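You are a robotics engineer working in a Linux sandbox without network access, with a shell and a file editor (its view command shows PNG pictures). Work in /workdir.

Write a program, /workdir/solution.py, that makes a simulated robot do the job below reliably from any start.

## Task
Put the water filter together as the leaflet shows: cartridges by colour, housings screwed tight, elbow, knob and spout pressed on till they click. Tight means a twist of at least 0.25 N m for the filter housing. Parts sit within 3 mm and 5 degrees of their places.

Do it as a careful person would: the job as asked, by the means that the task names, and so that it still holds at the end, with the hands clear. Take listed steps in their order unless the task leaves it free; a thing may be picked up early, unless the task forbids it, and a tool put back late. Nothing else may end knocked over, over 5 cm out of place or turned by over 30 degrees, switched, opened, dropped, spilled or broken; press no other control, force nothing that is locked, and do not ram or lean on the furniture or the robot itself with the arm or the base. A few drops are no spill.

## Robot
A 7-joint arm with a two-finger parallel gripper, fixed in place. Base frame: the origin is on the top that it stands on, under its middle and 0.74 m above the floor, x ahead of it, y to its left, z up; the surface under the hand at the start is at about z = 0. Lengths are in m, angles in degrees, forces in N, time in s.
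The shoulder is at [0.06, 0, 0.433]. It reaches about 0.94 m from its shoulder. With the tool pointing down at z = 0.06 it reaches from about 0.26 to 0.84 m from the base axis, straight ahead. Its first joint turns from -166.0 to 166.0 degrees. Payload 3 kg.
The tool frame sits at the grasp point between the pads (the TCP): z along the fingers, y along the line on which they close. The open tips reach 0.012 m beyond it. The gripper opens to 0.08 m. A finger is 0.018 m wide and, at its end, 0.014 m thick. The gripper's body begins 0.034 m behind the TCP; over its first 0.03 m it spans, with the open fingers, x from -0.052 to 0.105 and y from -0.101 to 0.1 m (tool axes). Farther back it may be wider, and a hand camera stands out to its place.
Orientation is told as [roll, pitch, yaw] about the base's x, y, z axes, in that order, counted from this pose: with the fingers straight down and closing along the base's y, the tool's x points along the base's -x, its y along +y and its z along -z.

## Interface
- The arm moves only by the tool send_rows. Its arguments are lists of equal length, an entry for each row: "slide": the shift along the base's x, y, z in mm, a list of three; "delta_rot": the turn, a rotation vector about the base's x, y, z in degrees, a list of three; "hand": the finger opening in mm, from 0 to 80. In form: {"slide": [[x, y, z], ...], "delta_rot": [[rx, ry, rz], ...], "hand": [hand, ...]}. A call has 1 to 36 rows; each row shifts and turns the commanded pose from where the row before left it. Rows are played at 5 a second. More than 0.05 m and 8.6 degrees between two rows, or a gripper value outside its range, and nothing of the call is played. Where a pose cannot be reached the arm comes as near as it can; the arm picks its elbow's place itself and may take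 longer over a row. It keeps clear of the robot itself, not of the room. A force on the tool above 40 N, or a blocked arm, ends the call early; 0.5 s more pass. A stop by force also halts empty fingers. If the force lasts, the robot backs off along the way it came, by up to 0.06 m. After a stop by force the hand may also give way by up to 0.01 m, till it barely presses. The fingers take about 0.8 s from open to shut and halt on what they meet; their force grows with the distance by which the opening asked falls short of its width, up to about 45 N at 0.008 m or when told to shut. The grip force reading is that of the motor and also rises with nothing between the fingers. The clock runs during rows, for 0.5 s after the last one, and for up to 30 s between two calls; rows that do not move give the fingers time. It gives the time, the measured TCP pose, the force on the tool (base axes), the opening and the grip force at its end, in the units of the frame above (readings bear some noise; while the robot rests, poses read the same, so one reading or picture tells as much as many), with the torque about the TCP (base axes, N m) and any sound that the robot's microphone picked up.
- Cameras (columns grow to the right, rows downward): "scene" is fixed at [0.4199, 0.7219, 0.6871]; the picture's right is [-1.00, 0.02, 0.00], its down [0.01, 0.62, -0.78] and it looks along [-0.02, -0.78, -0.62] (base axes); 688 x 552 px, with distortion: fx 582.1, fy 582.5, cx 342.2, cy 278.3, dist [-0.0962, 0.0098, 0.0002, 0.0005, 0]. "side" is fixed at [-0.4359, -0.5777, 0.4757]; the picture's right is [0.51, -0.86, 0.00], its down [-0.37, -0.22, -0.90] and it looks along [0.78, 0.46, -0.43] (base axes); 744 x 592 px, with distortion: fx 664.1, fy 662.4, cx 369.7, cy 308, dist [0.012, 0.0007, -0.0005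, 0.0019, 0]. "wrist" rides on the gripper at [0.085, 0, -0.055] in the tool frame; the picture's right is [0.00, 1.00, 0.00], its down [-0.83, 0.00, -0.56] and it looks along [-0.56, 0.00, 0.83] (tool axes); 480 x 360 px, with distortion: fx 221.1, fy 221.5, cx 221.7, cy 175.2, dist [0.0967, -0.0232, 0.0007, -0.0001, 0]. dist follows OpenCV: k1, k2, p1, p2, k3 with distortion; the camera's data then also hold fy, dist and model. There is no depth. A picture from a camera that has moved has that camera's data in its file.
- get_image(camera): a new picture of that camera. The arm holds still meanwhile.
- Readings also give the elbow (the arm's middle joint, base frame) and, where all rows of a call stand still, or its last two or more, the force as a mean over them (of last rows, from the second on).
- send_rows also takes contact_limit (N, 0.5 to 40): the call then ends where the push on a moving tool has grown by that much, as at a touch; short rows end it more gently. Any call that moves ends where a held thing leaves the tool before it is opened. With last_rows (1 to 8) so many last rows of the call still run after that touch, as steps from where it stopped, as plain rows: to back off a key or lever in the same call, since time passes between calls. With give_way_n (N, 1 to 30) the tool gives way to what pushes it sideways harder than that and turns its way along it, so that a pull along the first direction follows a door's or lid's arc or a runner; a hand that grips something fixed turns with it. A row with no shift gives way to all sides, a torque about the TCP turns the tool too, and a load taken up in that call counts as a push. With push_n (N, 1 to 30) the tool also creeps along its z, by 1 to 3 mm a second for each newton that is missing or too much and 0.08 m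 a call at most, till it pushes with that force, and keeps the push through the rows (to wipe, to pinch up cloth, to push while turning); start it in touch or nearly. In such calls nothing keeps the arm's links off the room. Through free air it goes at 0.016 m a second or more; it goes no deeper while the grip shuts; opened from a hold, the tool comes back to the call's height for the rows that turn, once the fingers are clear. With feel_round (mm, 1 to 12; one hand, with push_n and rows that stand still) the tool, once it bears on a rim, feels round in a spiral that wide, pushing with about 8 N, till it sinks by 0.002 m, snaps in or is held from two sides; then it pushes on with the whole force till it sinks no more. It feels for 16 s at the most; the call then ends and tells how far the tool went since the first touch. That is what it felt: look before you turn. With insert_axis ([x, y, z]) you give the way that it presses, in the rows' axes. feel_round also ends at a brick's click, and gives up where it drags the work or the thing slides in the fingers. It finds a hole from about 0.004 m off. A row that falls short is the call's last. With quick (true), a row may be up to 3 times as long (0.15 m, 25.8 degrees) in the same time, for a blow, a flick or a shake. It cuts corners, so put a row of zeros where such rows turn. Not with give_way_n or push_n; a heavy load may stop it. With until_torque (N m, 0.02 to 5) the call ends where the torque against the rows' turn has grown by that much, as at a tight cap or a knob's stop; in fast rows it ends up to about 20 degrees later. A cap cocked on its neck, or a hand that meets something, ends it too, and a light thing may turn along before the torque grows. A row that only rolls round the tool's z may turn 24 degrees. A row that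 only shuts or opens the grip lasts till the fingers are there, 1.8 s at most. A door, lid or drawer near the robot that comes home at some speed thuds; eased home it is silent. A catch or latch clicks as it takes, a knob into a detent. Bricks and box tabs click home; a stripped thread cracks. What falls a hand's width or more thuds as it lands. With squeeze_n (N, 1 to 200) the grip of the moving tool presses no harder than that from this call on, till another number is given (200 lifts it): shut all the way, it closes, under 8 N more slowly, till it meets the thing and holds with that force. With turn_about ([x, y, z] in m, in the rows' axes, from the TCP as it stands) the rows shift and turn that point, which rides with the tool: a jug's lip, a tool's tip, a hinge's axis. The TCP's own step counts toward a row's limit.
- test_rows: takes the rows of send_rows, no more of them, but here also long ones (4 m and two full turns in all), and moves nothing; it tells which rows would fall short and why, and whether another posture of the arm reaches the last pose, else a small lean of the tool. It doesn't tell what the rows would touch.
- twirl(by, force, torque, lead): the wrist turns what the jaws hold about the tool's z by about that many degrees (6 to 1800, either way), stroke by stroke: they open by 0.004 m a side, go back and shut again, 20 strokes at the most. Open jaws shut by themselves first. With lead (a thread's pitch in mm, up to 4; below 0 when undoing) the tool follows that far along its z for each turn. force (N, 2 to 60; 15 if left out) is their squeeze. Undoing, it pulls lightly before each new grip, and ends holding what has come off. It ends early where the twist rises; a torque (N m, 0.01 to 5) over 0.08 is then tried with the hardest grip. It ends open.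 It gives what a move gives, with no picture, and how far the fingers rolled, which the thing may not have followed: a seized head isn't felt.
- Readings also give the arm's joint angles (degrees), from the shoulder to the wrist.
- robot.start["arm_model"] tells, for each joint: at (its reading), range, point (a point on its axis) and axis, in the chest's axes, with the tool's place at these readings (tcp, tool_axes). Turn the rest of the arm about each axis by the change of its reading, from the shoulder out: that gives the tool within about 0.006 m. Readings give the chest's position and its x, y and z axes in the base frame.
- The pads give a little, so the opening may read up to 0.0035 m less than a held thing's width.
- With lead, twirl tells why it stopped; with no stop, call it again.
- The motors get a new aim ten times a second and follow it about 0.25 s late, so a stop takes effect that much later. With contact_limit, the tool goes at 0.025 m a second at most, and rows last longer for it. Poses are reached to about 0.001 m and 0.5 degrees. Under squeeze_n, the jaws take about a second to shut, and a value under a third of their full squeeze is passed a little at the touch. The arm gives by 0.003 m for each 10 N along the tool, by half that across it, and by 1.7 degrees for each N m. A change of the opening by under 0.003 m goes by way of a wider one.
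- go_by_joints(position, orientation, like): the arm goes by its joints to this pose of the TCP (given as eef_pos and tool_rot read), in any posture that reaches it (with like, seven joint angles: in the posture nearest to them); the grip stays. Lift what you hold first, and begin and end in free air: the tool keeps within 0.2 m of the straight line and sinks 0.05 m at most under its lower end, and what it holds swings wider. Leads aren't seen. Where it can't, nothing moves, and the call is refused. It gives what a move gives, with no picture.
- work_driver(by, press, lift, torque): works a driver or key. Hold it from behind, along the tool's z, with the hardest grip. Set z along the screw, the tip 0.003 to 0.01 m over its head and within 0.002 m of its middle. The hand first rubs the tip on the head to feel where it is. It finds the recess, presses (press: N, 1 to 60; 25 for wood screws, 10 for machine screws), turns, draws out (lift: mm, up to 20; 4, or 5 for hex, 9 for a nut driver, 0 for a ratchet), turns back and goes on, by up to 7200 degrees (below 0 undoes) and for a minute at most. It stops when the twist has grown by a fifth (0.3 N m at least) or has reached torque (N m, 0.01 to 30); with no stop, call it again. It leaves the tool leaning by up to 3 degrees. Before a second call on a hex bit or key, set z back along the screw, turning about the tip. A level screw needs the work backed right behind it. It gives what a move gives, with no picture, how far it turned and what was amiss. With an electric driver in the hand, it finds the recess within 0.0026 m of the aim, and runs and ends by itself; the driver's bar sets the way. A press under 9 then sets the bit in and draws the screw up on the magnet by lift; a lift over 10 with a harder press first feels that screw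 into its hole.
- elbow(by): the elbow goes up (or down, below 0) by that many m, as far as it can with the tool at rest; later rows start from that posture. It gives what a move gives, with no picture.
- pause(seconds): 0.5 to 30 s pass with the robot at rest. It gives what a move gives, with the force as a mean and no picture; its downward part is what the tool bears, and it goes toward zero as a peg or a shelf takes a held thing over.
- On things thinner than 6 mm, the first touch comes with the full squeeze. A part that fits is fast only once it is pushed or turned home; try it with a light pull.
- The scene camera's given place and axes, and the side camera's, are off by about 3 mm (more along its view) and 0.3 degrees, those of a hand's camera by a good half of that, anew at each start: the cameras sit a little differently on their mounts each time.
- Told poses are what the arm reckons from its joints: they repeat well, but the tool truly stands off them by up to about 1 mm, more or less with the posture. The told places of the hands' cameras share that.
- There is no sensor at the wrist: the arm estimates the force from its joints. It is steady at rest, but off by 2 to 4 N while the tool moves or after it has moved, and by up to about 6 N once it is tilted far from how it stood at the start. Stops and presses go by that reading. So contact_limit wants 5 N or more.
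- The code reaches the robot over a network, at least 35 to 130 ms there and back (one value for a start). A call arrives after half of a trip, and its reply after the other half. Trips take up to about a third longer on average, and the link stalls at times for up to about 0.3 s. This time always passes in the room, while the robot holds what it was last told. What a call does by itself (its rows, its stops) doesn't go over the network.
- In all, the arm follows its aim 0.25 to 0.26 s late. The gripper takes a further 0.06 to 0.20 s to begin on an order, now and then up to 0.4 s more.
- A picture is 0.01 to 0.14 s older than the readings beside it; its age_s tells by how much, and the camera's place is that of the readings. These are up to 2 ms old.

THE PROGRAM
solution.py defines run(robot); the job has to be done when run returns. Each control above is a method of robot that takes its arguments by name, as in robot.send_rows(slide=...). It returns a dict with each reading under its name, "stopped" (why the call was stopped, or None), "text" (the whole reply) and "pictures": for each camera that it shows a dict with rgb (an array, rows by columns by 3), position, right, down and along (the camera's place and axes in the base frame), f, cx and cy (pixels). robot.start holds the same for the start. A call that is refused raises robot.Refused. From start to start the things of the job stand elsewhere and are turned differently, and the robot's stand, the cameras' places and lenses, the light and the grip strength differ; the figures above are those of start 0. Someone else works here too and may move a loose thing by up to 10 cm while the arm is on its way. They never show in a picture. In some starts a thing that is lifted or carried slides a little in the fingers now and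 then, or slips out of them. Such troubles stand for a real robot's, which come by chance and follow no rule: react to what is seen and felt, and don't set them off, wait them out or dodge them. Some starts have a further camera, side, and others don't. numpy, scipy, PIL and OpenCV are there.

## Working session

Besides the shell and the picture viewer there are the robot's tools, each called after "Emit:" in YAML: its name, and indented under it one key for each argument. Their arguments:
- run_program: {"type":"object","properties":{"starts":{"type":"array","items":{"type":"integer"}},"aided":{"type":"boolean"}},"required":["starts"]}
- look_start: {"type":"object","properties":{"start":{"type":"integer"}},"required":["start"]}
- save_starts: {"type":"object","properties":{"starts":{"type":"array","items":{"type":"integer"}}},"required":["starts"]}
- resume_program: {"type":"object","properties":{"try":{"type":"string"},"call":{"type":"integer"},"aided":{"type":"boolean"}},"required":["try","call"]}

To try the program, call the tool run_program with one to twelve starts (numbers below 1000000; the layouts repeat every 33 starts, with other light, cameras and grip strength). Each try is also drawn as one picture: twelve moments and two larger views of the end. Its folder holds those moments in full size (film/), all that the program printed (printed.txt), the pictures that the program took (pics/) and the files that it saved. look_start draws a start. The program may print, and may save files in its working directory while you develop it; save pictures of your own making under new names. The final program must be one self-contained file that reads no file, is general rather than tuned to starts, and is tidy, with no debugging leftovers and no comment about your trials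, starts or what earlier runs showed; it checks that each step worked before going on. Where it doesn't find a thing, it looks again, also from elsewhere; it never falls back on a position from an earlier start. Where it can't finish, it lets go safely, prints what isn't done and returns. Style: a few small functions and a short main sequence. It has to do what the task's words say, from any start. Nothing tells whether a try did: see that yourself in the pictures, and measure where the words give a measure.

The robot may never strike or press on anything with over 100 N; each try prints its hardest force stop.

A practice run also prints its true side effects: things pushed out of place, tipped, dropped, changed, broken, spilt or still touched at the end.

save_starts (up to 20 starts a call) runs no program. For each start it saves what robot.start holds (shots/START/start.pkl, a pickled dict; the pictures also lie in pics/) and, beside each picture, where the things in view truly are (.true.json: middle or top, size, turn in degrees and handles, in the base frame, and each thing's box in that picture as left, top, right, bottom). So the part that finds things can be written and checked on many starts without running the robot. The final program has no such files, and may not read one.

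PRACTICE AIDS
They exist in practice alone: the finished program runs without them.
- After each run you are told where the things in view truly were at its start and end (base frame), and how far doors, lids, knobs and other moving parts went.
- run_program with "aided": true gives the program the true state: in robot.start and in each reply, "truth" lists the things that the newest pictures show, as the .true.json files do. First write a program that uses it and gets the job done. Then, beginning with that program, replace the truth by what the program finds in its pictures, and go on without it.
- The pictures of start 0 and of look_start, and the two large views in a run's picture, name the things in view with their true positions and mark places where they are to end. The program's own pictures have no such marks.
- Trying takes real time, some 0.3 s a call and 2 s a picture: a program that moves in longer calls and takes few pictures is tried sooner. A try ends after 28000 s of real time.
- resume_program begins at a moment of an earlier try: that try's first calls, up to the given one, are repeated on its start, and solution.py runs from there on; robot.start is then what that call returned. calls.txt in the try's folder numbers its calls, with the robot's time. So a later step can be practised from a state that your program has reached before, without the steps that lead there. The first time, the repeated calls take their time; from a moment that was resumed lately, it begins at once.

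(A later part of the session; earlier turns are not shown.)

Emit:
run_program:
  starts: [171,172,173,174,175,176,177,178,179,180,193,201]

```text
start 171: the program ran to its end; ended at 1253 s after 732 calls; force stops 0; side effects: none; picture: runs/030_start171/film.png
truly, at the start (base frame, m): filter base middle [0.263, 0.399, 0.032], turned 179.0 degrees; housing seal middle [0.206, 0.168, 0.018], turned -94.0 degrees; white sediment cartridge middle [0.295, 0.591, 0.048], turned -128.0 degrees; cartridge stopper middle [0.409, 0.248, 0.012], turned -168.0 degrees; housing seal middle [0.296, 0.162, 0.018], turned -94.0 degrees; black carbon cartridge middle [0.446, 0.525, 0.048], turned 65.0 degrees; cartridge stopper middle [0.48, 0.339, 0.012], turned -1.0 degrees; housing seal middle [0.385, 0.156, 0.018], turned -94.0 degrees; orange ceramic cartridge middle [0.172, 0.547, 0.048], turned -127.0 degrees; cartridge stopper middle [0.223, 0.298, 0.012], turned -166.0 degrees; inlet screen middle [0.376, -0.047, 0.014], turned -146.0 degrees; filter housing middle [0.181, 0.654, 0.065], turned -118.0 degrees; filter housing middle [0.291, 0.685, 0.065], turned -81.0 degrees; filter housing middle [0.416, 0.736, 0.065], turned -92.0 degrees; inlet elbow middle [0.211, -0.086, 0.018], turned -108.0 degrees; swan neck spout middle [0.395, 0.065, 0.102], turned 176.0 degrees
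truly, at the end (base frame, m): filter base middle [0.264, 0.396, 0.032], turned 178.0 degrees; housing seal middle [0.35, 0.378, 0.034], turned -72.0 degrees; white sediment cartridge middle [0.35, 0.378, 0.096], turned -39.0 degrees; cartridge stopper middle [0.264, 0.382, 0.146], turned 160.0 degrees; housing seal middle [0.264, 0.381, 0.034], turned -34.0 degrees; black carbon cartridge middle [0.263, 0.382, 0.096], turned 97.0 degrees; cartridge stopper middle [0.178, 0.384, 0.146], turned 27.0 degrees; housing seal middle [0.178, 0.385, 0.034], turned -7.0 degrees; orange ceramic cartridge middle [0.178, 0.384, 0.096], turned 42.0 degrees; cartridge stopper middle [0.35, 0.379, 0.146], turned 91.0 degrees; inlet screen middle [0.414, 0.378, 0.052], turned -25.0 degrees; filter housing middle [0.35, 0.379, 0.101], turned -31.0 degrees; filter housing middle [0.264, 0.382, 0.101], turned 37.0 degrees; filter housing middle [0.178, 0.385, 0.101], turned 58.0 degrees; inlet elbow middle [0.414, 0.37, 0.063], turned 179.0 degrees; swan neck spout middle [0.115, 0.415, 0.123], turned 178.0 degrees
The filter is put together.

start 172: the program ran to its end; ended at 1482 s after 811 calls; force stops 1, the hardest at 40 N; side effects: none; picture: runs/030_start172/film.png
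truly, at the start (base frame, m): filter base middle [0.274, 0.187, 0.032], turned -87.0 degrees; housing seal middle [0.225, -0.052, 0.018], turned -90.0 degrees; white sediment cartridge middle [0.234, 0.43, 0.048], turned -4.0 degrees; cartridge stopper middle [0.108, -0.292, 0.012], turned -120.0 degrees; housing seal middle [0.315, -0.052, 0.018], turned -90.0 degrees; black carbon cartridge middle [0.386, 0.439, 0.048], turned -1.0 degrees; cartridge stopper middle [0.526, -0.119, 0.012], turned 111.0 degrees; housing seal middle [0.405, -0.052, 0.018], turned -90.0 degrees; orange ceramic cartridge middle [0.146, 0.268, 0.048], turned 165.0 degrees; cartridge stopper middle [0.382, 0.062, 0.012], turned -4.0 degrees; inlet screen middle [0.476, -0.167, 0.014], turned 76.0 degrees; filter housing middle [0.166, 0.507, 0.065], turned 72.0 degrees; filter housing middle [0.271, 0.569, 0.065], turned 165.0 degrees; filter housing middle [0.504, 0.547, 0.065], turned 61.0 degrees; inlet elbow middle [0.33, -0.285, 0.018], turned 155.0 degrees; swan neck spout middle [0.42, -0.142, 0.102], turned 180.0 degrees
truly, at the end (base frame, m): filter base middle [0.334, 0.237, 0.032], turned -43.0 degrees; housing seal middle [0.279, 0.305, 0.034], turned 2.0 degrees; white sediment cartridge middle [0.28, 0.305, 0.096], turned 130.0 degrees; cartridge stopper middle [0.28, 0.305, 0.146], turned 9.0 degrees; housing seal middle [0.343, 0.247, 0.034], turned -56.0 degrees; black carbon cartridge middle [0.343, 0.247, 0.096], turned 94.0 degrees; cartridge stopper middle [0.406, 0.189, 0.146], turned -172.0 degrees; housing seal middle [0.406, 0.188, 0.034], turned -65.0 degrees; orange ceramic cartridge middle [0.406, 0.189, 0.096], turned 102.0 degrees; cartridge stopper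 middle [0.342, 0.247, 0.146], turned -83.0 degrees; inlet screen middle [0.232, 0.347, 0.052], turned -167.0 degrees; filter housing middle [0.28, 0.305, 0.101], turned -158.0 degrees; filter housing middle [0.343, 0.247, 0.101], turned 100.0 degrees; filter housing middle [0.406, 0.188, 0.101], turned -173.0 degrees; inlet elbow middle [0.238, 0.354, 0.063], turned -43.0 degrees; swan neck spout middle [0.434, 0.124, 0.123], turned -42.0 degrees
The filter is put together.

start 173: the program ran to its end; ended at 1408 s after 818 calls; force stops 0; side effects: none; picture: runs/030_start173/film.png
truly, at the start (base frame, m): filter base middle [0.312, 0.136, 0.032], turned -92.0 degrees; housing seal middle [0.225, -0.102, 0.018], turned -90.0 degrees; white sediment cartridge middle [0.346, 0.389, 0.048], turned -11.0 degrees; cartridge stopper middle [0.587, -0.122, 0.012], turned -41.0 degrees; housing seal middle [0.315, -0.102, 0.018], turned -90.0 degrees; black carbon cartridge middle [0.45, 0.325, 0.048], turned -51.0 degrees; cartridge stopper middle [0.513, -0.125, 0.012], turned -157.0 degrees; housing seal middle [0.405, -0.102, 0.018], turned -90.0 degrees; orange ceramic cartridge middle [0.223, 0.36, 0.048], turned -174.0 degrees; cartridge stopper middle [0.194, -0.347, 0.012], turned -26.0 degrees; inlet screen middle [0.473, -0.012, 0.014], turned -115.0 degrees; filter housing middle [0.151, 0.447, 0.065], turned -154.0 degrees; filter housing middle [0.349, 0.496, 0.065], turned -99.0 degrees; filter housing middle [0.523, 0.447, 0.065], turned 58.0 degrees; inlet elbow middle [0.105, -0.279, 0.018], turned -150.0 degrees; swan neck spout middle [0.42, -0.192, 0.102], turned 180.0 degrees
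truly, at the end (base frame, m): filter base middle [0.346, 0.161, 0.032], turned -64.0 degrees; housing seal middle [0.32, 0.245, 0.034], turned -53.0 degrees; white sediment cartridge middle [0.32, 0.245, 0.096], turned 62.0 degrees; cartridge stopper middle [0.398, 0.091, 0.146], turned 49.0 degrees; housing seal middle [0.358, 0.168, 0.034], turned -58.0 degrees; black carbon cartridge middle [0.359, 0.168, 0.096], turned -115.0 degrees; cartridge stopper middle [0.359, 0.168, 0.146], turned -174.0 degrees; housing seal middle [0.396, 0.091, 0.034], turned -87.0 degrees; orange ceramic cartridge middle [0.397, 0.091, 0.096], turned 81.0 degrees; cartridge stopper middle [0.319, 0.245, 0.146], turned 55.0 degrees; inlet screen middle [0.29, 0.301, 0.052], turned 84.0 degrees; filter housing middle [0.32, 0.245, 0.101], turned 143.0 degrees; filter housing middle [0.358, 0.168, 0.101], turned -134.0 degrees; filter housing middle [0.397, 0.091, 0.101], turned -118.0 degrees; inlet elbow middle [0.298, 0.305, 0.063], turned -64.0 degrees; swan neck spout middle [0.4, 0.021, 0.123], turned -63.0 degrees
The filter is put together.

start 174: the program ran to its end; ended at 1720 s after 1049 calls; force stops 0; side effects: none; picture: runs/030_start174/film.png
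truly, at the start (base frame, m): filter base middle [0.212, 0.162, 0.032], turned -84.0 degrees; housing seal middle [0.174, -0.089, 0.018], turned -87.0 degrees; white sediment cartridge middle [0.334, 0.319, 0.048], turned 82.0 degrees; cartridge stopper middle [0.246, -0.218, 0.02], turned -125.0 degrees; housing seal middle [0.264, -0.085, 0.018], turned -87.0 degrees; black carbon cartridge middle [0.361, 0.241, 0.048], turned -147.0 degrees; cartridge stopper middle [0.305, -0.193, 0.02], turned -115.0 degrees; housing seal middle [0.354, -0.081, 0.018], turned -87.0 degrees; orange ceramic cartridge middle [0.171, 0.401, 0.048], turned 57.0 degrees; cartridge stopper middle [0.371, -0.317, 0.012], turned 37.0 degrees; inlet screen middle [0.282, -0.308, 0.014], turned -10.0 degrees; filter housing middle [0.037, 0.476, 0.065], turned 136.0 degrees; filter housing middle [0.186, 0.497, 0.065], turned -124.0 degrees; filter housing middle [0.407, 0.495, 0.065], turned 138.0 degrees; inlet elbow middle [0.172, -0.29, 0.014], turned -151.0 degrees; swan neck spout middle [0.374, -0.17, 0.102], turned -177.0 degrees
truly, at the end (base frame, m): filter base middle [0.354, 0.235, 0.032], turned -84.0 degrees; housing seal middle [0.36, 0.322, 0.034], turned -43.0 degrees; white sediment cartridge middle [0.359, 0.322, 0.096], turned -111.0 degrees; cartridge stopper middle [0.358, 0.322, 0.146], turned -54.0 degrees; housing seal middle [0.369, 0.236, 0.034], turned -52.0 degrees; black carbon cartridge middle [0.368, 0.236, 0.096], turned -75.0 degrees; cartridge stopper middle [0.368, 0.236, 0.146], turned 81.0 degrees; housing seal middle [0.377, 0.151, 0.034], turned -53.0 degrees; orange ceramic cartridge middle [0.377, 0.151, 0.096], turned 70.0 degrees;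 cartridge stopper middle [0.377, 0.15, 0.146], turned 115.0 degrees; inlet screen middle [0.351, 0.385, 0.052], turned 115.0 degrees; filter housing middle [0.36, 0.322, 0.101], turned 75.0 degrees; filter housing middle [0.368, 0.236, 0.101], turned 172.0 degrees; filter housing middle [0.377, 0.151, 0.101], turned -37.0 degrees; inlet elbow middle [0.36, 0.386, 0.063], turned -84.0 degrees; swan neck spout middle [0.356, 0.084, 0.123], turned -84.0 degrees
Attempt 1: the hand was stopped: stopped in row 6: the held thing left the tool; the commanded pose is now the measured one.
The filter is put together.

start 175: the program ran to its end; ended at 1806 s after 975 calls; force stops 6, the hardest at 59 N; side effects: none; picture: runs/030_start175/film.png
truly, at the start (base frame, m): filter base middle [0.309, 0.133, 0.032], turned -92.0 degrees; housing seal middle [0.146, -0.156, 0.018], turned -91.0 degrees; white sediment cartridge middle [0.239, 0.375, 0.048], turned 72.0 degrees; cartridge stopper middle [0.443, -0.047, 0.012], turned 155.0 degrees; housing seal middle [0.236, -0.157, 0.018], turned -91.0 degrees; black carbon cartridge middle [0.542, 0.364, 0.048], turned 105.0 degrees; cartridge stopper middle [0.409, -0.332, 0.012], turned -5.0 degrees; housing seal middle [0.326, -0.159, 0.018], turned -91.0 degrees; orange ceramic cartridge middle [0.104, 0.362, 0.048], turned 85.0 degrees; cartridge stopper middle [0.416, 0.167, 0.012], turned -23.0 degrees; inlet screen middle [0.113, -0.294, 0.022], turned 62.0 degrees; filter housing middle [0.162, 0.489, 0.065], turned -105.0 degrees; filter housing middle [0.396, 0.405, 0.065], turned 178.0 degrees; filter housing middle [0.465, 0.5, 0.065], turned 85.0 degrees; inlet elbow middle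 [0.209, -0.323, 0.024], turned 2.0 degrees; swan neck spout middle [0.34, -0.25, 0.102], turned 179.0 degrees
truly, at the end (base frame, m): filter base middle [0.385, 0.166, 0.032], turned -87.0 degrees; housing seal middle [0.393, 0.252, 0.034], turned -43.0 degrees; white sediment cartridge middle [0.394, 0.252, 0.096], turned 68.0 degrees; cartridge stopper middle [0.394, 0.253, 0.146], turned -170.0 degrees; housing seal middle [0.398, 0.166, 0.034], turned -46.0 degrees; black carbon cartridge middle [0.398, 0.166, 0.096], turned 118.0 degrees; cartridge stopper middle [0.403, 0.081, 0.146], turned 47.0 degrees; housing seal middle [0.404, 0.081, 0.034], turned -100.0 degrees; orange ceramic cartridge middle [0.404, 0.081, 0.096], turned -57.0 degrees; cartridge stopper middle [0.398, 0.167, 0.146], turned 40.0 degrees; filter housing middle [0.394, 0.253, 0.101], turned -175.0 degrees; filter housing middle [0.399, 0.167, 0.101], turned -51.0 degrees; filter housing middle [0.403, 0.081, 0.101], turned 62.0 degrees; inlet elbow middle [0.397, 0.317, 0.063], turned -87.0 degrees; swan neck spout middle [0.379, 0.015, 0.123], turned -86.0 degrees; flow knob middle [0.359, 0.014, 0.046], turned 159.0 degrees
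Attempt 1: the hand was stopped: stopped in row 1: the force on the tool passed its limit at 57 N (the readings are from after the stop); the commanded pose is now the measured one.
The filter is put together.

start 176: the program ran to its end; ended at 1388 s after 779 calls; force stops 0; side effects: none; picture: runs/030_start176/film.png
truly, at the start (base frame, m): filter base middle [0.265, 0.203, 0.032], turned -84.0 degrees; housing seal middle [0.175, -0.052, 0.018], turned -90.0 degrees; white sediment cartridge middle [0.132, 0.357, 0.048], turned -32.0 degrees; cartridge stopper middle [0.169, -0.294, 0.012], turned 14.0 degrees; housing seal middle [0.265, -0.052, 0.018], turned -90.0 degrees; black carbon cartridge middle [0.382, 0.444, 0.048], turned 172.0 degrees; cartridge stopper middle [0.384, -0.256, 0.012], turned -105.0 degrees; housing seal middle [0.355, -0.052, 0.018], turned -90.0 degrees; orange ceramic cartridge middle [0.12, 0.26, 0.048], turned 165.0 degrees; cartridge stopper middle [0.324, -0.181, 0.02], turned -41.0 degrees; inlet screen middle [0.4, 0.072, 0.014], turned -63.0 degrees; filter housing middle [0.009, 0.428, 0.065], turned 12.0 degrees; filter housing middle [0.144, 0.457, 0.065], turned -62.0 degrees; filter housing middle [0.361, 0.55, 0.065], turned -88.0 degrees; inlet elbow middle [0.097, -0.247, 0.018], turned 178.0 degrees; swan neck spout middle [0.37, -0.142, 0.102], turned 180.0 degrees
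truly, at the end (base frame, m): filter base middle [0.305, 0.265, 0.032], turned -70.0 degrees; housing seal middle [0.289, 0.35, 0.034], turned -63.0 degrees; white sediment cartridge middle [0.289, 0.351, 0.096], turned -19.0 degrees; cartridge stopper middle [0.319, 0.27, 0.146], turned 145.0 degrees; housing seal middle [0.319, 0.269, 0.034], turned -72.0 degrees; black carbon cartridge middle [0.319, 0.27, 0.096], turned -162.0 degrees; cartridge stopper middle [0.347, 0.189, 0.146], turned -68.0 degrees; housing seal middle [0.347, 0.188, 0.034], turned -80.0 degrees; orange ceramic cartridge middle [0.348, 0.189, 0.096], turned 65.0 degrees; cartridge stopper middle [0.29, 0.35, 0.146], turned 132.0 degrees; inlet screen middle [0.265, 0.411, 0.052], turned 5.0 degrees; filter housing middle [0.289, 0.351, 0.101], turned 62.0 degrees; filter housing middle [0.318, 0.27, 0.101], turned -88.0 degrees; filter housing middle [0.347, 0.189, 0.101], turned -99.0 degrees; inlet elbow middle [0.274, 0.413, 0.063], turned -70.0 degrees; swan neck spout middle [0.342, 0.119, 0.123], turned -70.0 degrees
The filter is put together.

start 177: the program ran to its end; ended at 1413 s after 781 calls; force stops 1, the hardest at 40 N; side effects: none; picture: runs/030_start177/film.png
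truly, at the start (base frame, m): filter base middle [0.143, 0.275, 0.032], turned -44.0 degrees; housing seal middle [0.275, 0.071, 0.018], turned -47.0 degrees; white sediment cartridge middle [-0.034, 0.447, 0.048], turned 59.0 degrees; cartridge stopper middle [0.439, 0.119, 0.02], turned -19.0 degrees; housing seal middle [0.341, 0.133, 0.018], turned -47.0 degrees; black carbon cartridge middle [0.174, 0.44, 0.048], turned -12.0 degrees; cartridge stopper middle [0.547, 0.27, 0.012], turned -136.0 degrees; housing seal middle [0.407, 0.194, 0.018], turned -47.0 degrees; orange ceramic cartridge middle [-0.012, 0.255, 0.048], turned 164.0 degrees; cartridge stopper middle [0.341, 0.288, 0.012], turned -55.0 degrees; inlet screen middle [0.564, 0.152, 0.014], turned -169.0 degrees; filter housing middle [-0.131, 0.323, 0.065], turned 72.0 degrees; filter housing middle [0.038, 0.543, 0.065], turned -32.0 degrees; filter housing middle [0.07, 0.695, 0.065], turned -28.0 degrees; inlet elbow middle [0.204, -0.115, 0.018], turned -100.0 degrees; swan neck spout middle [0.48, 0.139, 0.102], turned -137.0 degrees
truly, at the end (base frame, m): filter base middle [0.133, 0.328, 0.032], turned -3.0 degrees; housing seal middle [0.047, 0.346, 0.034], turned 2.0 degrees; white sediment cartridge middle [0.047, 0.346, 0.096], turned 38.0 degrees; cartridge stopper middle [0.047, 0.346, 0.146], turned 172.0 degrees; housing seal middle [0.134, 0.341, 0.034], turned 10.0 degrees; black carbon cartridge middle [0.133, 0.342, 0.096], turned -67.0 degrees; cartridge stopper middle [0.22, 0.337, 0.146], turned -169.0 degrees; housing seal middle [0.22, 0.337, 0.034], turned 20.0 degrees; orange ceramic cartridge middle [0.219, 0.337, 0.096], turned 81.0 degrees; cartridge stopper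 middle [0.133, 0.342, 0.146], turned 32.0 degrees; inlet screen middle [-0.016, 0.348, 0.052], turned -54.0 degrees; filter housing middle [0.048, 0.346, 0.101], turned 68.0 degrees; filter housing middle [0.133, 0.342, 0.101], turned -54.0 degrees; filter housing middle [0.219, 0.337, 0.101], turned 173.0 degrees; inlet elbow middle [-0.016, 0.356, 0.063], turned -3.0 degrees; swan neck spout middle [0.282, 0.305, 0.123], turned -3.0 degrees
The filter is put together.

start 178: the program ran to its end; ended at 1595 s after 933 calls; force stops 0; side effects: none; picture: runs/030_start178/film.png
truly, at the start (base frame, m): filter base middle [0.488, 0.053, 0.032], turned 140.0 degrees; housing seal middle [0.225, -0.085, 0.018], turned -134.0 degrees; white sediment cartridge middle [0.691, 0.086, 0.048], turned 170.0 degrees; cartridge stopper middle [0.274, 0.01, 0.012], turned -106.0 degrees; housing seal middle [0.289, -0.148, 0.018], turned -134.0 degrees; black carbon cartridge middle [0.774, 0.036, 0.048], turned 59.0 degrees; cartridge stopper middle [0.41, -0.067, 0.012], turned -25.0 degrees; housing seal middle [0.353, -0.211, 0.018], turned -134.0 degrees; orange ceramic cartridge middle [0.481, 0.23, 0.048], turned -3.0 degrees; cartridge stopper middle [0.368, -0.433, 0.012], turned -61.0 degrees; inlet screen middle [0.441, -0.218, 0.014], turned 99.0 degrees; filter housing middle [0.56, 0.283, 0.065], turned -63.0 degrees; filter housing middle [0.698, 0.238, 0.065], turned -123.0 degrees; filter housing middle [0.765, 0.179, 0.065], turned -156.0 degrees; swan neck spout middle [0.301, -0.286, 0.102], turned 135.0 degrees; flow knob middle [0.042, -0.305, 0.01], turned 49.0 degrees
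truly, at the end (base frame, m): filter base middle [0.489, 0.051, 0.032], turned 140.0 degrees; housing seal middle [0.545, -0.016, 0.034], turned -102.0 degrees; white sediment cartridge middle [0.545, -0.015, 0.096], turned 14.0 degrees; cartridge stopper middle [0.545, -0.015, 0.146], turned -110.0 degrees; housing seal middle [0.48, 0.041, 0.034], turned -82.0 degrees; black carbon cartridge middle [0.48, 0.04, 0.096], turned -70.0 degrees; cartridge stopper middle [0.48, 0.04, 0.146], turned 73.0 degrees; housing seal middle [0.414, 0.095, 0.034], turned -60.0 degrees; orange ceramic cartridge middle [0.414, 0.096, 0.096], turned -133.0 degrees; cartridge stopper middle [0.414, 0.096, 0.146], turned -7.0 degrees; inlet screen middle [0.596, -0.056, 0.052], turned 10.0 degrees; filter housing middle [0.545, -0.016, 0.101], turned -166.0 degrees; filter housing middle [0.48, 0.04, 0.101], turned 52.0 degrees; filter housing middle [0.414, 0.096, 0.101], turned 18.0 degrees; inlet elbow middle [0.589, -0.063, 0.063], turned 139.0 degrees; swan neck spout middle [0.379, -0.213, 0.013], turned -176.0 degrees
Attempt 1: something is in the spout's way.
Attempt 2: something is in the spout's way.
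Attempt 3: something is in the spout's way.
Attempt 4: something is in the spout's way.
Attempt 5: something is in the spout's way.
Attempt 6: the hand was stopped: stopped in row 1: the held thing left the tool; the commanded pose is now the measured one.
Attempt 7: no spout was found.
Stopped, as too many attempts have failed. Not fitted: spout

start 179: the program ran to its end; ended at 1421 s after 843 calls; force stops 1, the hardest at 40 N; side effects: none; picture: runs/030_start179/film.png
truly, at the start (base frame, m): filter base middle [0.234, 0.306, 0.032], turned 171.0 degrees; housing seal middle [0.2, 0.074, 0.018], turned -84.0 degrees; white sediment cartridge middle [0.329, 0.437, 0.048], turned 51.0 degrees; cartridge stopper middle [0.271, 0.005, 0.02], turned -59.0 degrees; housing seal middle [0.289, 0.083, 0.018], turned -84.0 degrees; black carbon cartridge middle [0.413, 0.439, 0.048], turned -94.0 degrees; cartridge stopper middle [0.552, 0.048, 0.012], turned 29.0 degrees; housing seal middle [0.379, 0.092, 0.018], turned -84.0 degrees; orange ceramic cartridge middle [0.126, 0.461, 0.048], turned -21.0 degrees; cartridge stopper middle [0.281, -0.205, 0.012], turned -2.0 degrees; inlet screen middle [0.475, -0.104, 0.014], turned -165.0 degrees; filter housing middle [0.133, 0.572, 0.065], turned -3.0 degrees; filter housing middle [0.284, 0.649, 0.065], turned 45.0 degrees; filter housing middle [0.421, 0.646, 0.065], turned 173.0 degrees; inlet elbow middle [0.309, -0.108, 0.014], turned 179.0 degrees; swan neck spout middle [0.403, 0.004, 0.102], turned -174.0 degrees
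truly, at the end (base frame, m): filter base middle [0.226, 0.336, 0.032], turned 171.0 degrees; housing seal middle [0.309, 0.309, 0.034], turned 11.0 degrees; white sediment cartridge middle [0.309, 0.309, 0.096], turned -136.0 degrees; cartridge stopper middle [0.309, 0.309, 0.146], turned 12.0 degrees; housing seal middle [0.224, 0.322, 0.034], turned -24.0 degrees; black carbon cartridge middle [0.223, 0.322, 0.096], turned -80.0 degrees; cartridge stopper middle [0.139, 0.336, 0.146], turned -177.0 degrees; housing seal middle [0.138, 0.337, 0.034], turned 10.0 degrees; orange ceramic cartridge middle [0.139, 0.336, 0.096], turned 59.0 degrees; cartridge stopper middle [0.223, 0.322, 0.146], turned 91.0 degrees; inlet screen middle [0.372, 0.3, 0.052], turned -97.0 degrees; filter housing middle [0.308, 0.309, 0.101], turned -41.0 degrees; filter housing middle [0.224, 0.323, 0.101], turned -143.0 degrees; filter housing middle [0.139, 0.337, 0.101], turned 30.0 degrees; inlet elbow middle [0.37, 0.292, 0.063], turned 170.0 degrees; swan neck spout middle [0.08, 0.375, 0.123], turned 171.0 degrees
Attempt 1: the housing is not tight.
The filter is put together.

start 180: the program ran to its end; ended at 1623 s after 953 calls; force stops 2, the hardest at 40 N; side effects: none; picture: runs/030_start180/film.png
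truly, at the start (base frame, m): filter base middle [0.363, -0.008, 0.032], turned 118.0 degrees; housing seal middle [0.154, -0.136, 0.018], turned -133.0 degrees; white sediment cartridge middle [0.554, 0.121, 0.048], turned 81.0 degrees; cartridge stopper middle [0.326, -0.451, 0.012], turned 39.0 degrees; housing seal middle [0.219, -0.198, 0.018], turned -133.0 degrees; black carbon cartridge middle [0.669, 0.009, 0.048], turned -72.0 degrees; cartridge stopper middle [0.38, -0.236, 0.012], turned 93.0 degrees; housing seal middle [0.284, -0.26, 0.018], turned -133.0 degrees; orange ceramic cartridge middle [0.465, 0.186, 0.048], turned -105.0 degrees; cartridge stopper middle [0.288, -0.142, 0.012], turned 95.0 degrees; inlet screen middle [0.127, -0.269, 0.022], turned -157.0 degrees; filter housing middle [0.505, 0.342, 0.065], turned -61.0 degrees; filter housing middle [0.68, 0.183, 0.065], turned -114.0 degrees; filter housing middle [0.766, -0.063, 0.065], turned -180.0 degrees; inlet elbow middle [0.004, -0.315, 0.018], turned 31.0 degrees; swan neck spout middle [0.233, -0.336, 0.102], turned 137.0 degrees
truly, at the end (base frame, m): filter base middle [0.425, -0.029, 0.032], turned 81.0 degrees; housing seal middle [0.397, -0.111, 0.034], turned -111.0 degrees; white sediment cartridge middle [0.397, -0.111, 0.096], turned 81.0 degrees; cartridge stopper middle [0.425, 0.058, 0.146], turned 163.0 degrees; housing seal middle [0.412, -0.026, 0.034], turned -95.0 degrees; black carbon cartridge middle [0.411, -0.027, 0.096], turned 38.0 degrees; cartridge stopper middle [0.411, -0.026, 0.146], turned -163.0 degrees; housing seal middle [0.425, 0.058, 0.034], turned -75.0 degrees; orange ceramic cartridge middle [0.425, 0.058, 0.096], turned -124.0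 degrees; cartridge stopper middle [0.397, -0.111, 0.146], turned 102.0 degrees; inlet screen middle [0.388, -0.175, 0.052], turned -77.0 degrees; filter housing middle [0.397, -0.111, 0.101], turned -121.0 degrees; filter housing middle [0.411, -0.026, 0.101], turned -122.0 degrees; filter housing middle [0.425, 0.059, 0.101], turned 17.0 degrees; inlet elbow middle [0.38, -0.173, 0.063], turned 80.0 degrees; swan neck spout middle [0.464, 0.116, 0.123], turned 79.0 degrees
Attempt 1: the hand was stopped: stopped in row 2: the force on the tool passed its limit at 40 N (the readings are from after the stop); the commanded pose is now the measured one.
The filter is put together.

start 193: the program ran to its end; ended at 1429 s after 832 calls; force stops 0; side effects: none; picture: runs/030_start193/film.png
truly, at the start (base frame, m): filter base middle [0.363, 0.391, 0.032], turned -107.0 degrees; housing seal middle [0.225, 0.148, 0.018], turned -90.0 degrees; white sediment cartridge middle [0.255, 0.659, 0.048], turned -77.0 degrees; cartridge stopper middle [0.21, 0.38, 0.012], turned 21.0 degrees; housing seal middle [0.315, 0.148, 0.018], turned -90.0 degrees; black carbon cartridge middle [0.37, 0.64, 0.048], turned -46.0 degrees; cartridge stopper middle [0.315, 0.076, 0.022], turned -90.0 degrees; housing seal middle [0.405, 0.148, 0.018], turned -90.0 degrees; orange ceramic cartridge middle [0.131, 0.549, 0.048], turned -173.0 degrees; cartridge stopper middle [0.607, 0.187, 0.012], turned 44.0 degrees; inlet screen middle [0.389, -0.065, 0.014], turned 120.0 degrees; filter housing middle [0.08, 0.724, 0.065], turned -36.0 degrees; filter housing middle [0.233, 0.768, 0.065], turned 109.0 degrees; filter housing middle [0.361, 0.745,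 0.065], turned 6.0 degrees; inlet elbow middle [0.198, -0.087, 0.018], turned -10.0 degrees; swan neck spout middle [0.42, 0.058, 0.102], turned 180.0 degrees
truly, at the end (base frame, m): filter base middle [0.362, 0.391, 0.032], turned -107.0 degrees; housing seal middle [0.401, 0.469, 0.034], turned -38.0 degrees; white sediment cartridge middle [0.4, 0.469, 0.096], turned 84.0 degrees; cartridge stopper middle [0.375, 0.387, 0.146], turned 56.0 degrees; housing seal middle [0.376, 0.387, 0.034], turned -32.0 degrees; black carbon cartridge middle [0.375, 0.387, 0.096], turned -62.0 degrees; cartridge stopper middle [0.4, 0.469, 0.146], turned 143.0 degrees; housing seal middle [0.35, 0.304, 0.034], turned -11.0 degrees; orange ceramic cartridge middle [0.35, 0.305, 0.096], turned 162.0 degrees; cartridge stopper middle [0.35, 0.305, 0.146], turned 169.0 degrees; inlet screen middle [0.418, 0.531, 0.052], turned -153.0 degrees; filter housing middle [0.401, 0.469, 0.101], turned -78.0 degrees; filter housing middle [0.376, 0.387, 0.101], turned 163.0 degrees; filter housing middle [0.35, 0.305, 0.101], turned 146.0 degrees; inlet elbow middle [0.427, 0.528, 0.063], turned -108.0 degrees; swan neck spout middle [0.304, 0.252, 0.123], turned -107.0 degrees
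Attempt 1: the knob is not where it was.
The filter is put together.

start 201: the program ran to its end; ended at 1434 s after 810 calls; force stops 0; side effects: none; picture: runs/030_start201/film.png
truly, at the start (base frame, m): filter base middle [0.24, 0.243, 0.032], turned -89.0 degrees; housing seal middle [0.175, -0.002, 0.018], turned -90.0 degrees; white sediment cartridge middle [0.25, 0.5, 0.048], turned 147.0 degrees; cartridge stopper middle [0.41, 0.119, 0.012], turned 91.0 degrees; housing seal middle [0.265, -0.002, 0.018], turned -90.0 degrees; black carbon cartridge middle [0.388, 0.412, 0.048], turned 43.0 degrees; cartridge stopper middle [0.447, -0.09, 0.012], turned 74.0 degrees; housing seal middle [0.355, -0.002, 0.018], turned -90.0 degrees; orange ceramic cartridge middle [-0.006, 0.397, 0.048], turned 15.0 degrees; cartridge stopper middle [0.349, 0.15, 0.012], turned -27.0 degrees; inlet screen middle [-0.007, -0.159, 0.014], turned 91.0 degrees; filter housing middle [0.125, 0.626, 0.065], turned -105.0 degrees; filter housing middle [0.152, 0.47, 0.065], turned -91.0 degrees; filter housing middle [0.416, 0.536, 0.065], turned -46.0 degrees; inlet elbow middle [0.262, -0.147, 0.026], turned 147.0 degrees; swan neck spout middle [0.37, -0.092, 0.102], turned 180.0 degrees
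truly, at the end (base frame, m): filter base middle [0.21, 0.347, 0.032], turned -52.0 degrees; housing seal middle [0.168, 0.424, 0.034], turned -94.0 degrees; white sediment cartridge middle [0.168, 0.424, 0.096], turned -29.0 degrees; cartridge stopper middle [0.22, 0.356, 0.146], turned -77.0 degrees; housing seal middle [0.221, 0.355, 0.034], turned -65.0 degrees; black carbon cartridge middle [0.22, 0.356, 0.096], turned 152.0 degrees; cartridge stopper middle [0.273, 0.287, 0.146], turned 154.0 degrees; housing seal middle [0.274, 0.288, 0.034], turned -68.0 degrees; orange ceramic cartridge middle [0.273, 0.288, 0.096], turned 13.0 degrees; cartridge stopper middle [0.167, 0.424, 0.146], turned 76.0 degrees; filter housing middle [0.221, 0.356, 0.101], turned -91.0 degrees; filter housing middle [0.168, 0.424, 0.101], turned -74.0 degrees; filter housing middle [0.273, 0.288, 0.101], turned -35.0 degrees; inlet elbow middle [0.134, 0.479, 0.063], turned -53.0 degrees; swan neck spout middle [0.29, 0.22, 0.123], turned -52.0 degrees; flow knob middle [0.275, 0.208, 0.046], turned 172.0 degrees
The filter is put together.
```

```bash
cd /workdir; cat tmp/scanB.txt | cut -c1-330; ls runs/030_start178 | head; ls runs/030_start178/pics | tail -5; wc -l runs/030_start178/calls.txt; sed -n '775,860p' runs/030_start178/calls.txt | cut -c1-220
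```

```text
027_start153 21 [-165.  -30.   45.] lift 40 5s | moved white cartridge 561 lean 0 | moved housing 788 lean 0 | base pitch 10 | r348 | sea@45 | kno@40 (40s) ## 
027_start155 23 [-120.   90.    8.] lift 15 7s | moved white cartridge 706 lean 0 | moved stopper 273 lean 0 | bas@40 | base pitch 40 | r345 | kno@40 (42s) ## 
027_start156 24 r357 | elb@40 (33s) ## 
027_start157 25 r394 | sea@40 | elb@55 (35s) ## 
027_start158 26 r433 | elb@40 (38s) ## 
029_start159 27 [-15. 120.   8.] lift 30 3s | moved black cartridge 454 lean 0 | moved screen 266 lean 0 | base pitch 20 | r335 | sto@40 (46s) ## 
029_start160 28 r421 | moved elbow 542 lean 0 (36s) ## none:elbow(197,-96)
029_start161 29 r391 | sea@45 | sea@40 | scr@40 | elb@50 (34s) ## 
029_start162 30 [-30.  60.  30.] lift 40 16s | base pitch 30 | r344 | cx1 (52s) ## 
029_start163 31 [-45.  15.  15.] lift 40 1s | base pitch 10 | r351 (34s) ## 
029_start164 32 [-45.  60. -15.] lift 40 4s | base pitch 10 | r337 | sea@50 | elb@40 | moved elbow 180 lean 90 (35s) ## none:elbow(284,-291)
029_start165 0 [ 30.  60. -45.] lift 40 2s | bas@40 | base pitch 40 | r348 | cx1 | cx2 (35s) ## 
029_start166 1 r363 (29s) ## 
029_start167 2 [-105.   30.    0.] lift 40 13s | base pitch 20 | r328 (41s) ## 
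calls.txt
film
film.png
pics
printed.txt
solution.py
984_wrist.png
988_wrist.json
988_wrist.png
990_wrist.json
990_wrist.png
933 runs/030_start178/calls.txt
775 1350.6 s get_image
776 1353.4 s send_rows
777 1354.7 s send_rows
778 1355.5 s send_rows
779 1356.9 s send_rows
780 1360.0 s go_by_joints
781 1360.0 s test_rows
782 1360.1 s get_image
783 1361.6 s send_rows
784 1361.7 s get_image
785 1364.5 s send_rows
786 1365.8 s send_rows
787 1366.6 s send_rows
788 1368.0 s send_rows
789 1371.5 s go_by_joints
790 1371.5 s test_rows
791 1371.6 s get_image
792 1372.5 s send_rows
793 1373.2 s send_rows
794 1374.0 s send_rows
795 1375.6 s go_by_joints
796 1377.0 s send_rows
797 1377.1 s get_image
798 1380.9 s go_by_joints
799 1381.0 s get_image
800 1383.2 s go_by_joints
801 1384.6 s go_by_joints
802 1385.7 s go_by_joints
803 1385.8 s get_image
804 1389.0 s go_by_joints
805 1389.2 s get_image
806 1391.5 s go_by_joints
807 1391.6 s get_image
808 1394.8 s go_by_joints
809 1397.2 s go_by_joints
810 1397.3 s get_image
811 1399.3 s go_by_joints
812 1399.4 s get_image
813 1401.5 s go_by_joints
814 1401.5 s get_image
815 1403.7 s go_by_joints
816 1403.8 s get_image
817 1405.8 s go_by_joints
818 1405.9 s get_image
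819 1408.7 s go_by_joints
820 1408.8 s get_image
821 1410.8 s go_by_joints
822 1410.9 s get_image
823 1413.2 s go_by_joints
824 1413.3 s get_image
825 1415.3 s go_by_joints
826 1415.4 s get_image
827 1418.3 s go_by_joints
828 1418.4 s get_image
829 1420.4 s go_by_joints
830 1420.5 s get_image
831 1422.4 s go_by_joints
832 1422.5 s get_image
833 1424.7 s go_by_joints
834 1424.8 s get_image
835 1426.8 s go_by_joints
836 1426.9 s get_image
837 1429.0 s go_by_joints
838 1429.1 s get_image
839 1431.2 s go_by_joints
840 1431.3 s get_image
841 1434.1 s go_by_joints
842 1434.2 s get_image
843 1441.7 s go_by_joints
844 1441.8 s get_image
845 1445.6 s go_by_joints
846 1445.7 s get_image
847 1449.0 s go_by_joints
848 1451.0 s go_by_joints
849 1451.1 s get_image
850 1453.6 s go_by_joints
851 1455.2 s go_by_joints
852 1455.3 s get_image
853 1457.7 s go_by_joints
854 1459.3 s go_by_joints
855 1459.4 s get_image
856 1461.7 s go_by_joints
857 1463.3 s go_by_joints
858 1463.4 s get_image
859 1466.3 s go_by_joints
860 1467.8 s go_by_joints
```

View /workdir/runs/030_start178/film.png

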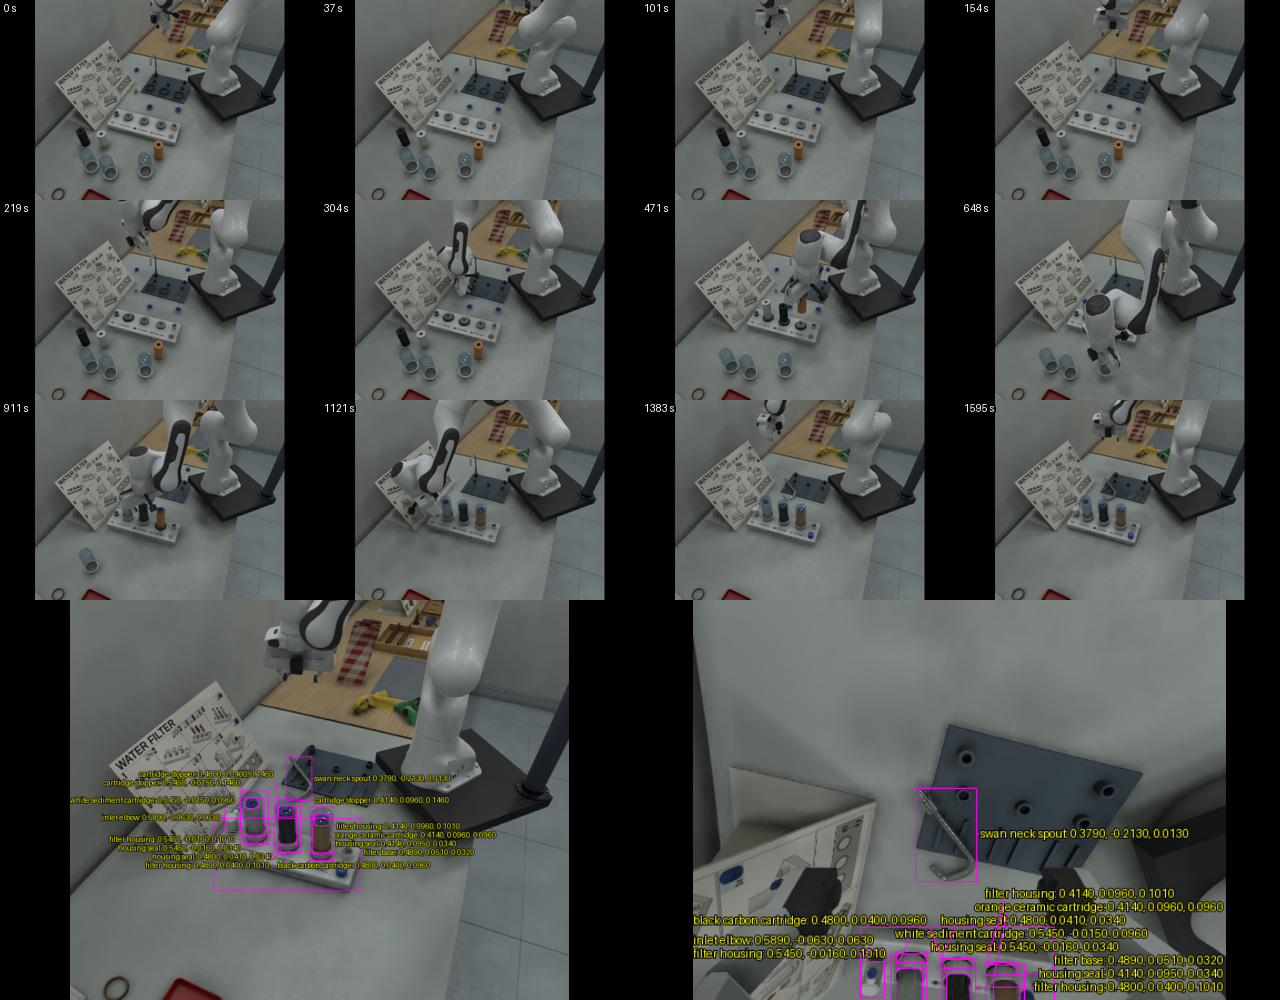

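```bash
cd /workdir; ls; cmp solution.py tmp/final_0635.py && echo same; wc solution.py; ls tries 2>/dev/null | tail -15
```

```text
dev
pics
runs
shots
solution.py
src
src_backup_0140
src_backup_0320
src_backup_0445
src_backup_0535
src_backup_0635
src_backup_2206
start0
tmp
same
 1700 10550 83291 solution.py
```

```bash
cd /workdir; grep -n "def \|^class " solution.py
```

```text
21:class Trouble(Exception):
27:def shift(vector):
33:def turn(axis, angle):
40:def twist(step):
48:def inverse(pose):
54:def apply(pose, points):
58:def place_of(pose, point=(0, 0, 0)):
62:def dot(first, second):
66:def length(vector):
70:def unit(vector):
74:def raised(pose, height):
78:def withdrawn(tool, way):
82:def lean(pose):
86:def heading(vector):
90:def difference(first, second):
96:def grid(*axes):
100:def span(reach, step):
104:def circle(radius, angles):
111:class Shape:
118:    def __init__(self, cylinders=(), tubes=(), glass=(), lines=(), boxes=()):
138:    def rims(self):
142:    def _sides(radius, start, end):
149:    def _rims(radius, start, end):
156:    def distance(self, points):
166:    def hides(self, points, eye):
183:    def outline(self, eye, every=1):
190:def post(radius, low, high, x=0, y=0):
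194:def disc(radius, height, x=0, y=0):
198:def bent(radius, points):
214:class Kind:
236:    def tall(self):
241:class Thing:
247:    def shape(self):
251:    def middle(self):
255:def grips(width, point, spins=None, pitches=PITCHES, aside=0, above=False, handicap=0, back=3):
267:def seal_grips(low, handicap, fineness=1):
273:def cartridge(name, colour):
345:class View:
348:    def __init__(self, picture, tool, opening, mount):
367:    def pose(self):
370:    def project(self, points):
378:    def rays(self, pixels):
383:    def sees(self, points, others=()):
390:    def outline(self, shape, poses, others=(), every=1):
398:def hidden(points, eyes, things):
411:def sample(image, pixels):
416:def grain_of(tone):
423:def doubled(normals):
427:def match(shape, poses, views, others=()):
440:def nearest_edges(view, pixels, normals, reach):
454:def refine(shape, pose, views, spread, axes=None, others=(), mount_spread=None):
485:def facing(views, point, others=(), count=4):
491:def off_colour(tone, colour):
497:def hue_of(colour):
501:def mean_seen(measure, points, views, others, unseen=0):
511:def likeness(kind, poses, views, others=()):
525:def ring_cue(radius):
530:    def cue(tone, shows):
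536:def blob_cue(colour, radius):
537:    def cue(tone, shows):
544:def sites(cue, views, region, level, count, others=()):
565:def climb(kind, poses, views, spread, others=()):
577:def best_of(things):
581:def rests(kind, tumbles, spot, reach=0):
590:def settle(kind, poses, views, others=()):
600:def sightings(kind, views, region, others, fallen=False):
619:def in_holders(kind, views, mat, region, others):
627:def turned_about(kind, places, offsets, views):
634:def landmarks(views):
651:def find_leaflet(views):
667:def find_wall(views, mat, others):
674:def find_spout(views, mat, others):
698:def finger_balls(opening):
702:def forearm_and_tool(joints):
709:def joints_for(tool, roll):
726:def postures(tools):
735:def gaps(poses, balls, things, floor=0):
746:def crowding(poses, balls, things, least, comfort, floor=0):
753:def arm_crowding(joints, things):
759:def way_in(tools):
764:def way_out(tools, rise):
769:def effort(tools, opening, things, rise=0, load=np.zeros((0, 4)), held=np.eye(4)):
790:def heights_over(joints):
799:def leg_costs(starts, ends, balls, things, ceiling):
812:def route(start, goal, balls, things, ceiling):
831:class Arm:
834:    def __init__(self, robot):
838:    def read(self, reply):
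846:    def call(self, control, **arguments):
852:    def as_rows(self, steps):
856:    def rows_through(self, poses):
859:    def grip(self, opening):
866:    def nudge(self, vector):
869:    def slide(self, goal, pace=20, **limits):
875:    def glide(self, goal, pace=20):
885:    def can_pass(self, poses):
888:    def hop(self, goal):
901:    def view(self):
905:class Cell:
908:    def __init__(self, robot):
919:    def things(self, *but):
923:    def is_on_base(self, thing):
927:    def misses(self, kind):
930:    def take(self, thing, grip):
940:    def holds(self):
949:    def in_hand(self):
952:    def leave(self):
961:    def load(self):
967:    def hand(self, opening=0):
972:    def reluctance(self, tools):
976:    def travel(self, goal):
984:    def view_from(self, joints):
990:    def look_at(self, point, distance, earlier=()):
1009:    def inspect(self, points, distance=210):
1021:def sweep(cell):
1031:def sure_of(thing, least, name):
1037:def find_base(views, others):
1044:def map_room(cell, views):
1054:def calibrate(cell, views):
1063:def refit_base(cell, views, moved=False):
1075:def is_likely(thing):
1080:def is_apart(cell, thing):
1087:def scrutinise(cell, thing):
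1108:def find_parts(cell, views, region, earlier, fallen):
1125:def search(cell, offset):
1131:def survey(cell):
1153:def find_again(cell, thing):
1166:def cheapest(cell, tools, opening, things, *carrying, handicap=0):
1173:def go_near(cell, tool, joints, path):
1181:def ease_to(cell, tool):
1188:def lift_of(thing):
1193:def turnings(kind, pose):
1198:def rough_grips(thing):
1210:def plan_grip(cell, thing, goals, choices=None):
1226:def is_peg(cell, thing, width):
1234:def pick(cell, thing, plan, views, leeway=0):
1265:def level_axes(tool):
1270:def refit_held(cell, view):
1283:def carry(cell, goals):
1294:def shortfall(cell, goal):
1299:def true_up(cell, goal, beside):
1312:def descend(cell, goal, rim, force, pace):
1323:def press(arm, clicks):
1332:def lower(cell, aim, to_click=False):
1354:def let_go(cell):
1362:def set_down(cell, goals):
1363:    def aim():
1372:def set_in(cell, seat):
1374:    def aim():
1389:def hover_over(cell, poses, opening, *but, handicap=0):
1411:def awkwardness(cell, poses):
1418:def is_fenced(cell, points):
1423:def lifted_way(cell, move):
1431:def in_the_way(cell, way):
1435:def better_place(cell):
1454:def free_spot(cell, thing, reserved=()):
1464:def locate(cell, thing):
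1477:def layings(thing, spot):
1493:def reposition(cell, thing, views, reserved=()):
1502:def follow_base(cell):
1506:def make_room(cell):
1527:def fetch(cell, thing, views, goals):
1541:def off_seat(cell, thing, seat):
1545:def is_seated(cell, thing, seat):
1553:def points_right(cell, thing, seat):
1561:def coax_seal(cell, seal, seat):
1582:def choose(cell, kind, seat, goals):
1592:def fit(cell, kind, seat):
1614:def tighten(cell):
1634:def parking(cell):
1644:def put_down(cell):
1650:def back_off(cell):
1662:def give_up(cell):
1671:def achieve(cell, step, *arguments):
1689:def run(robot):
```

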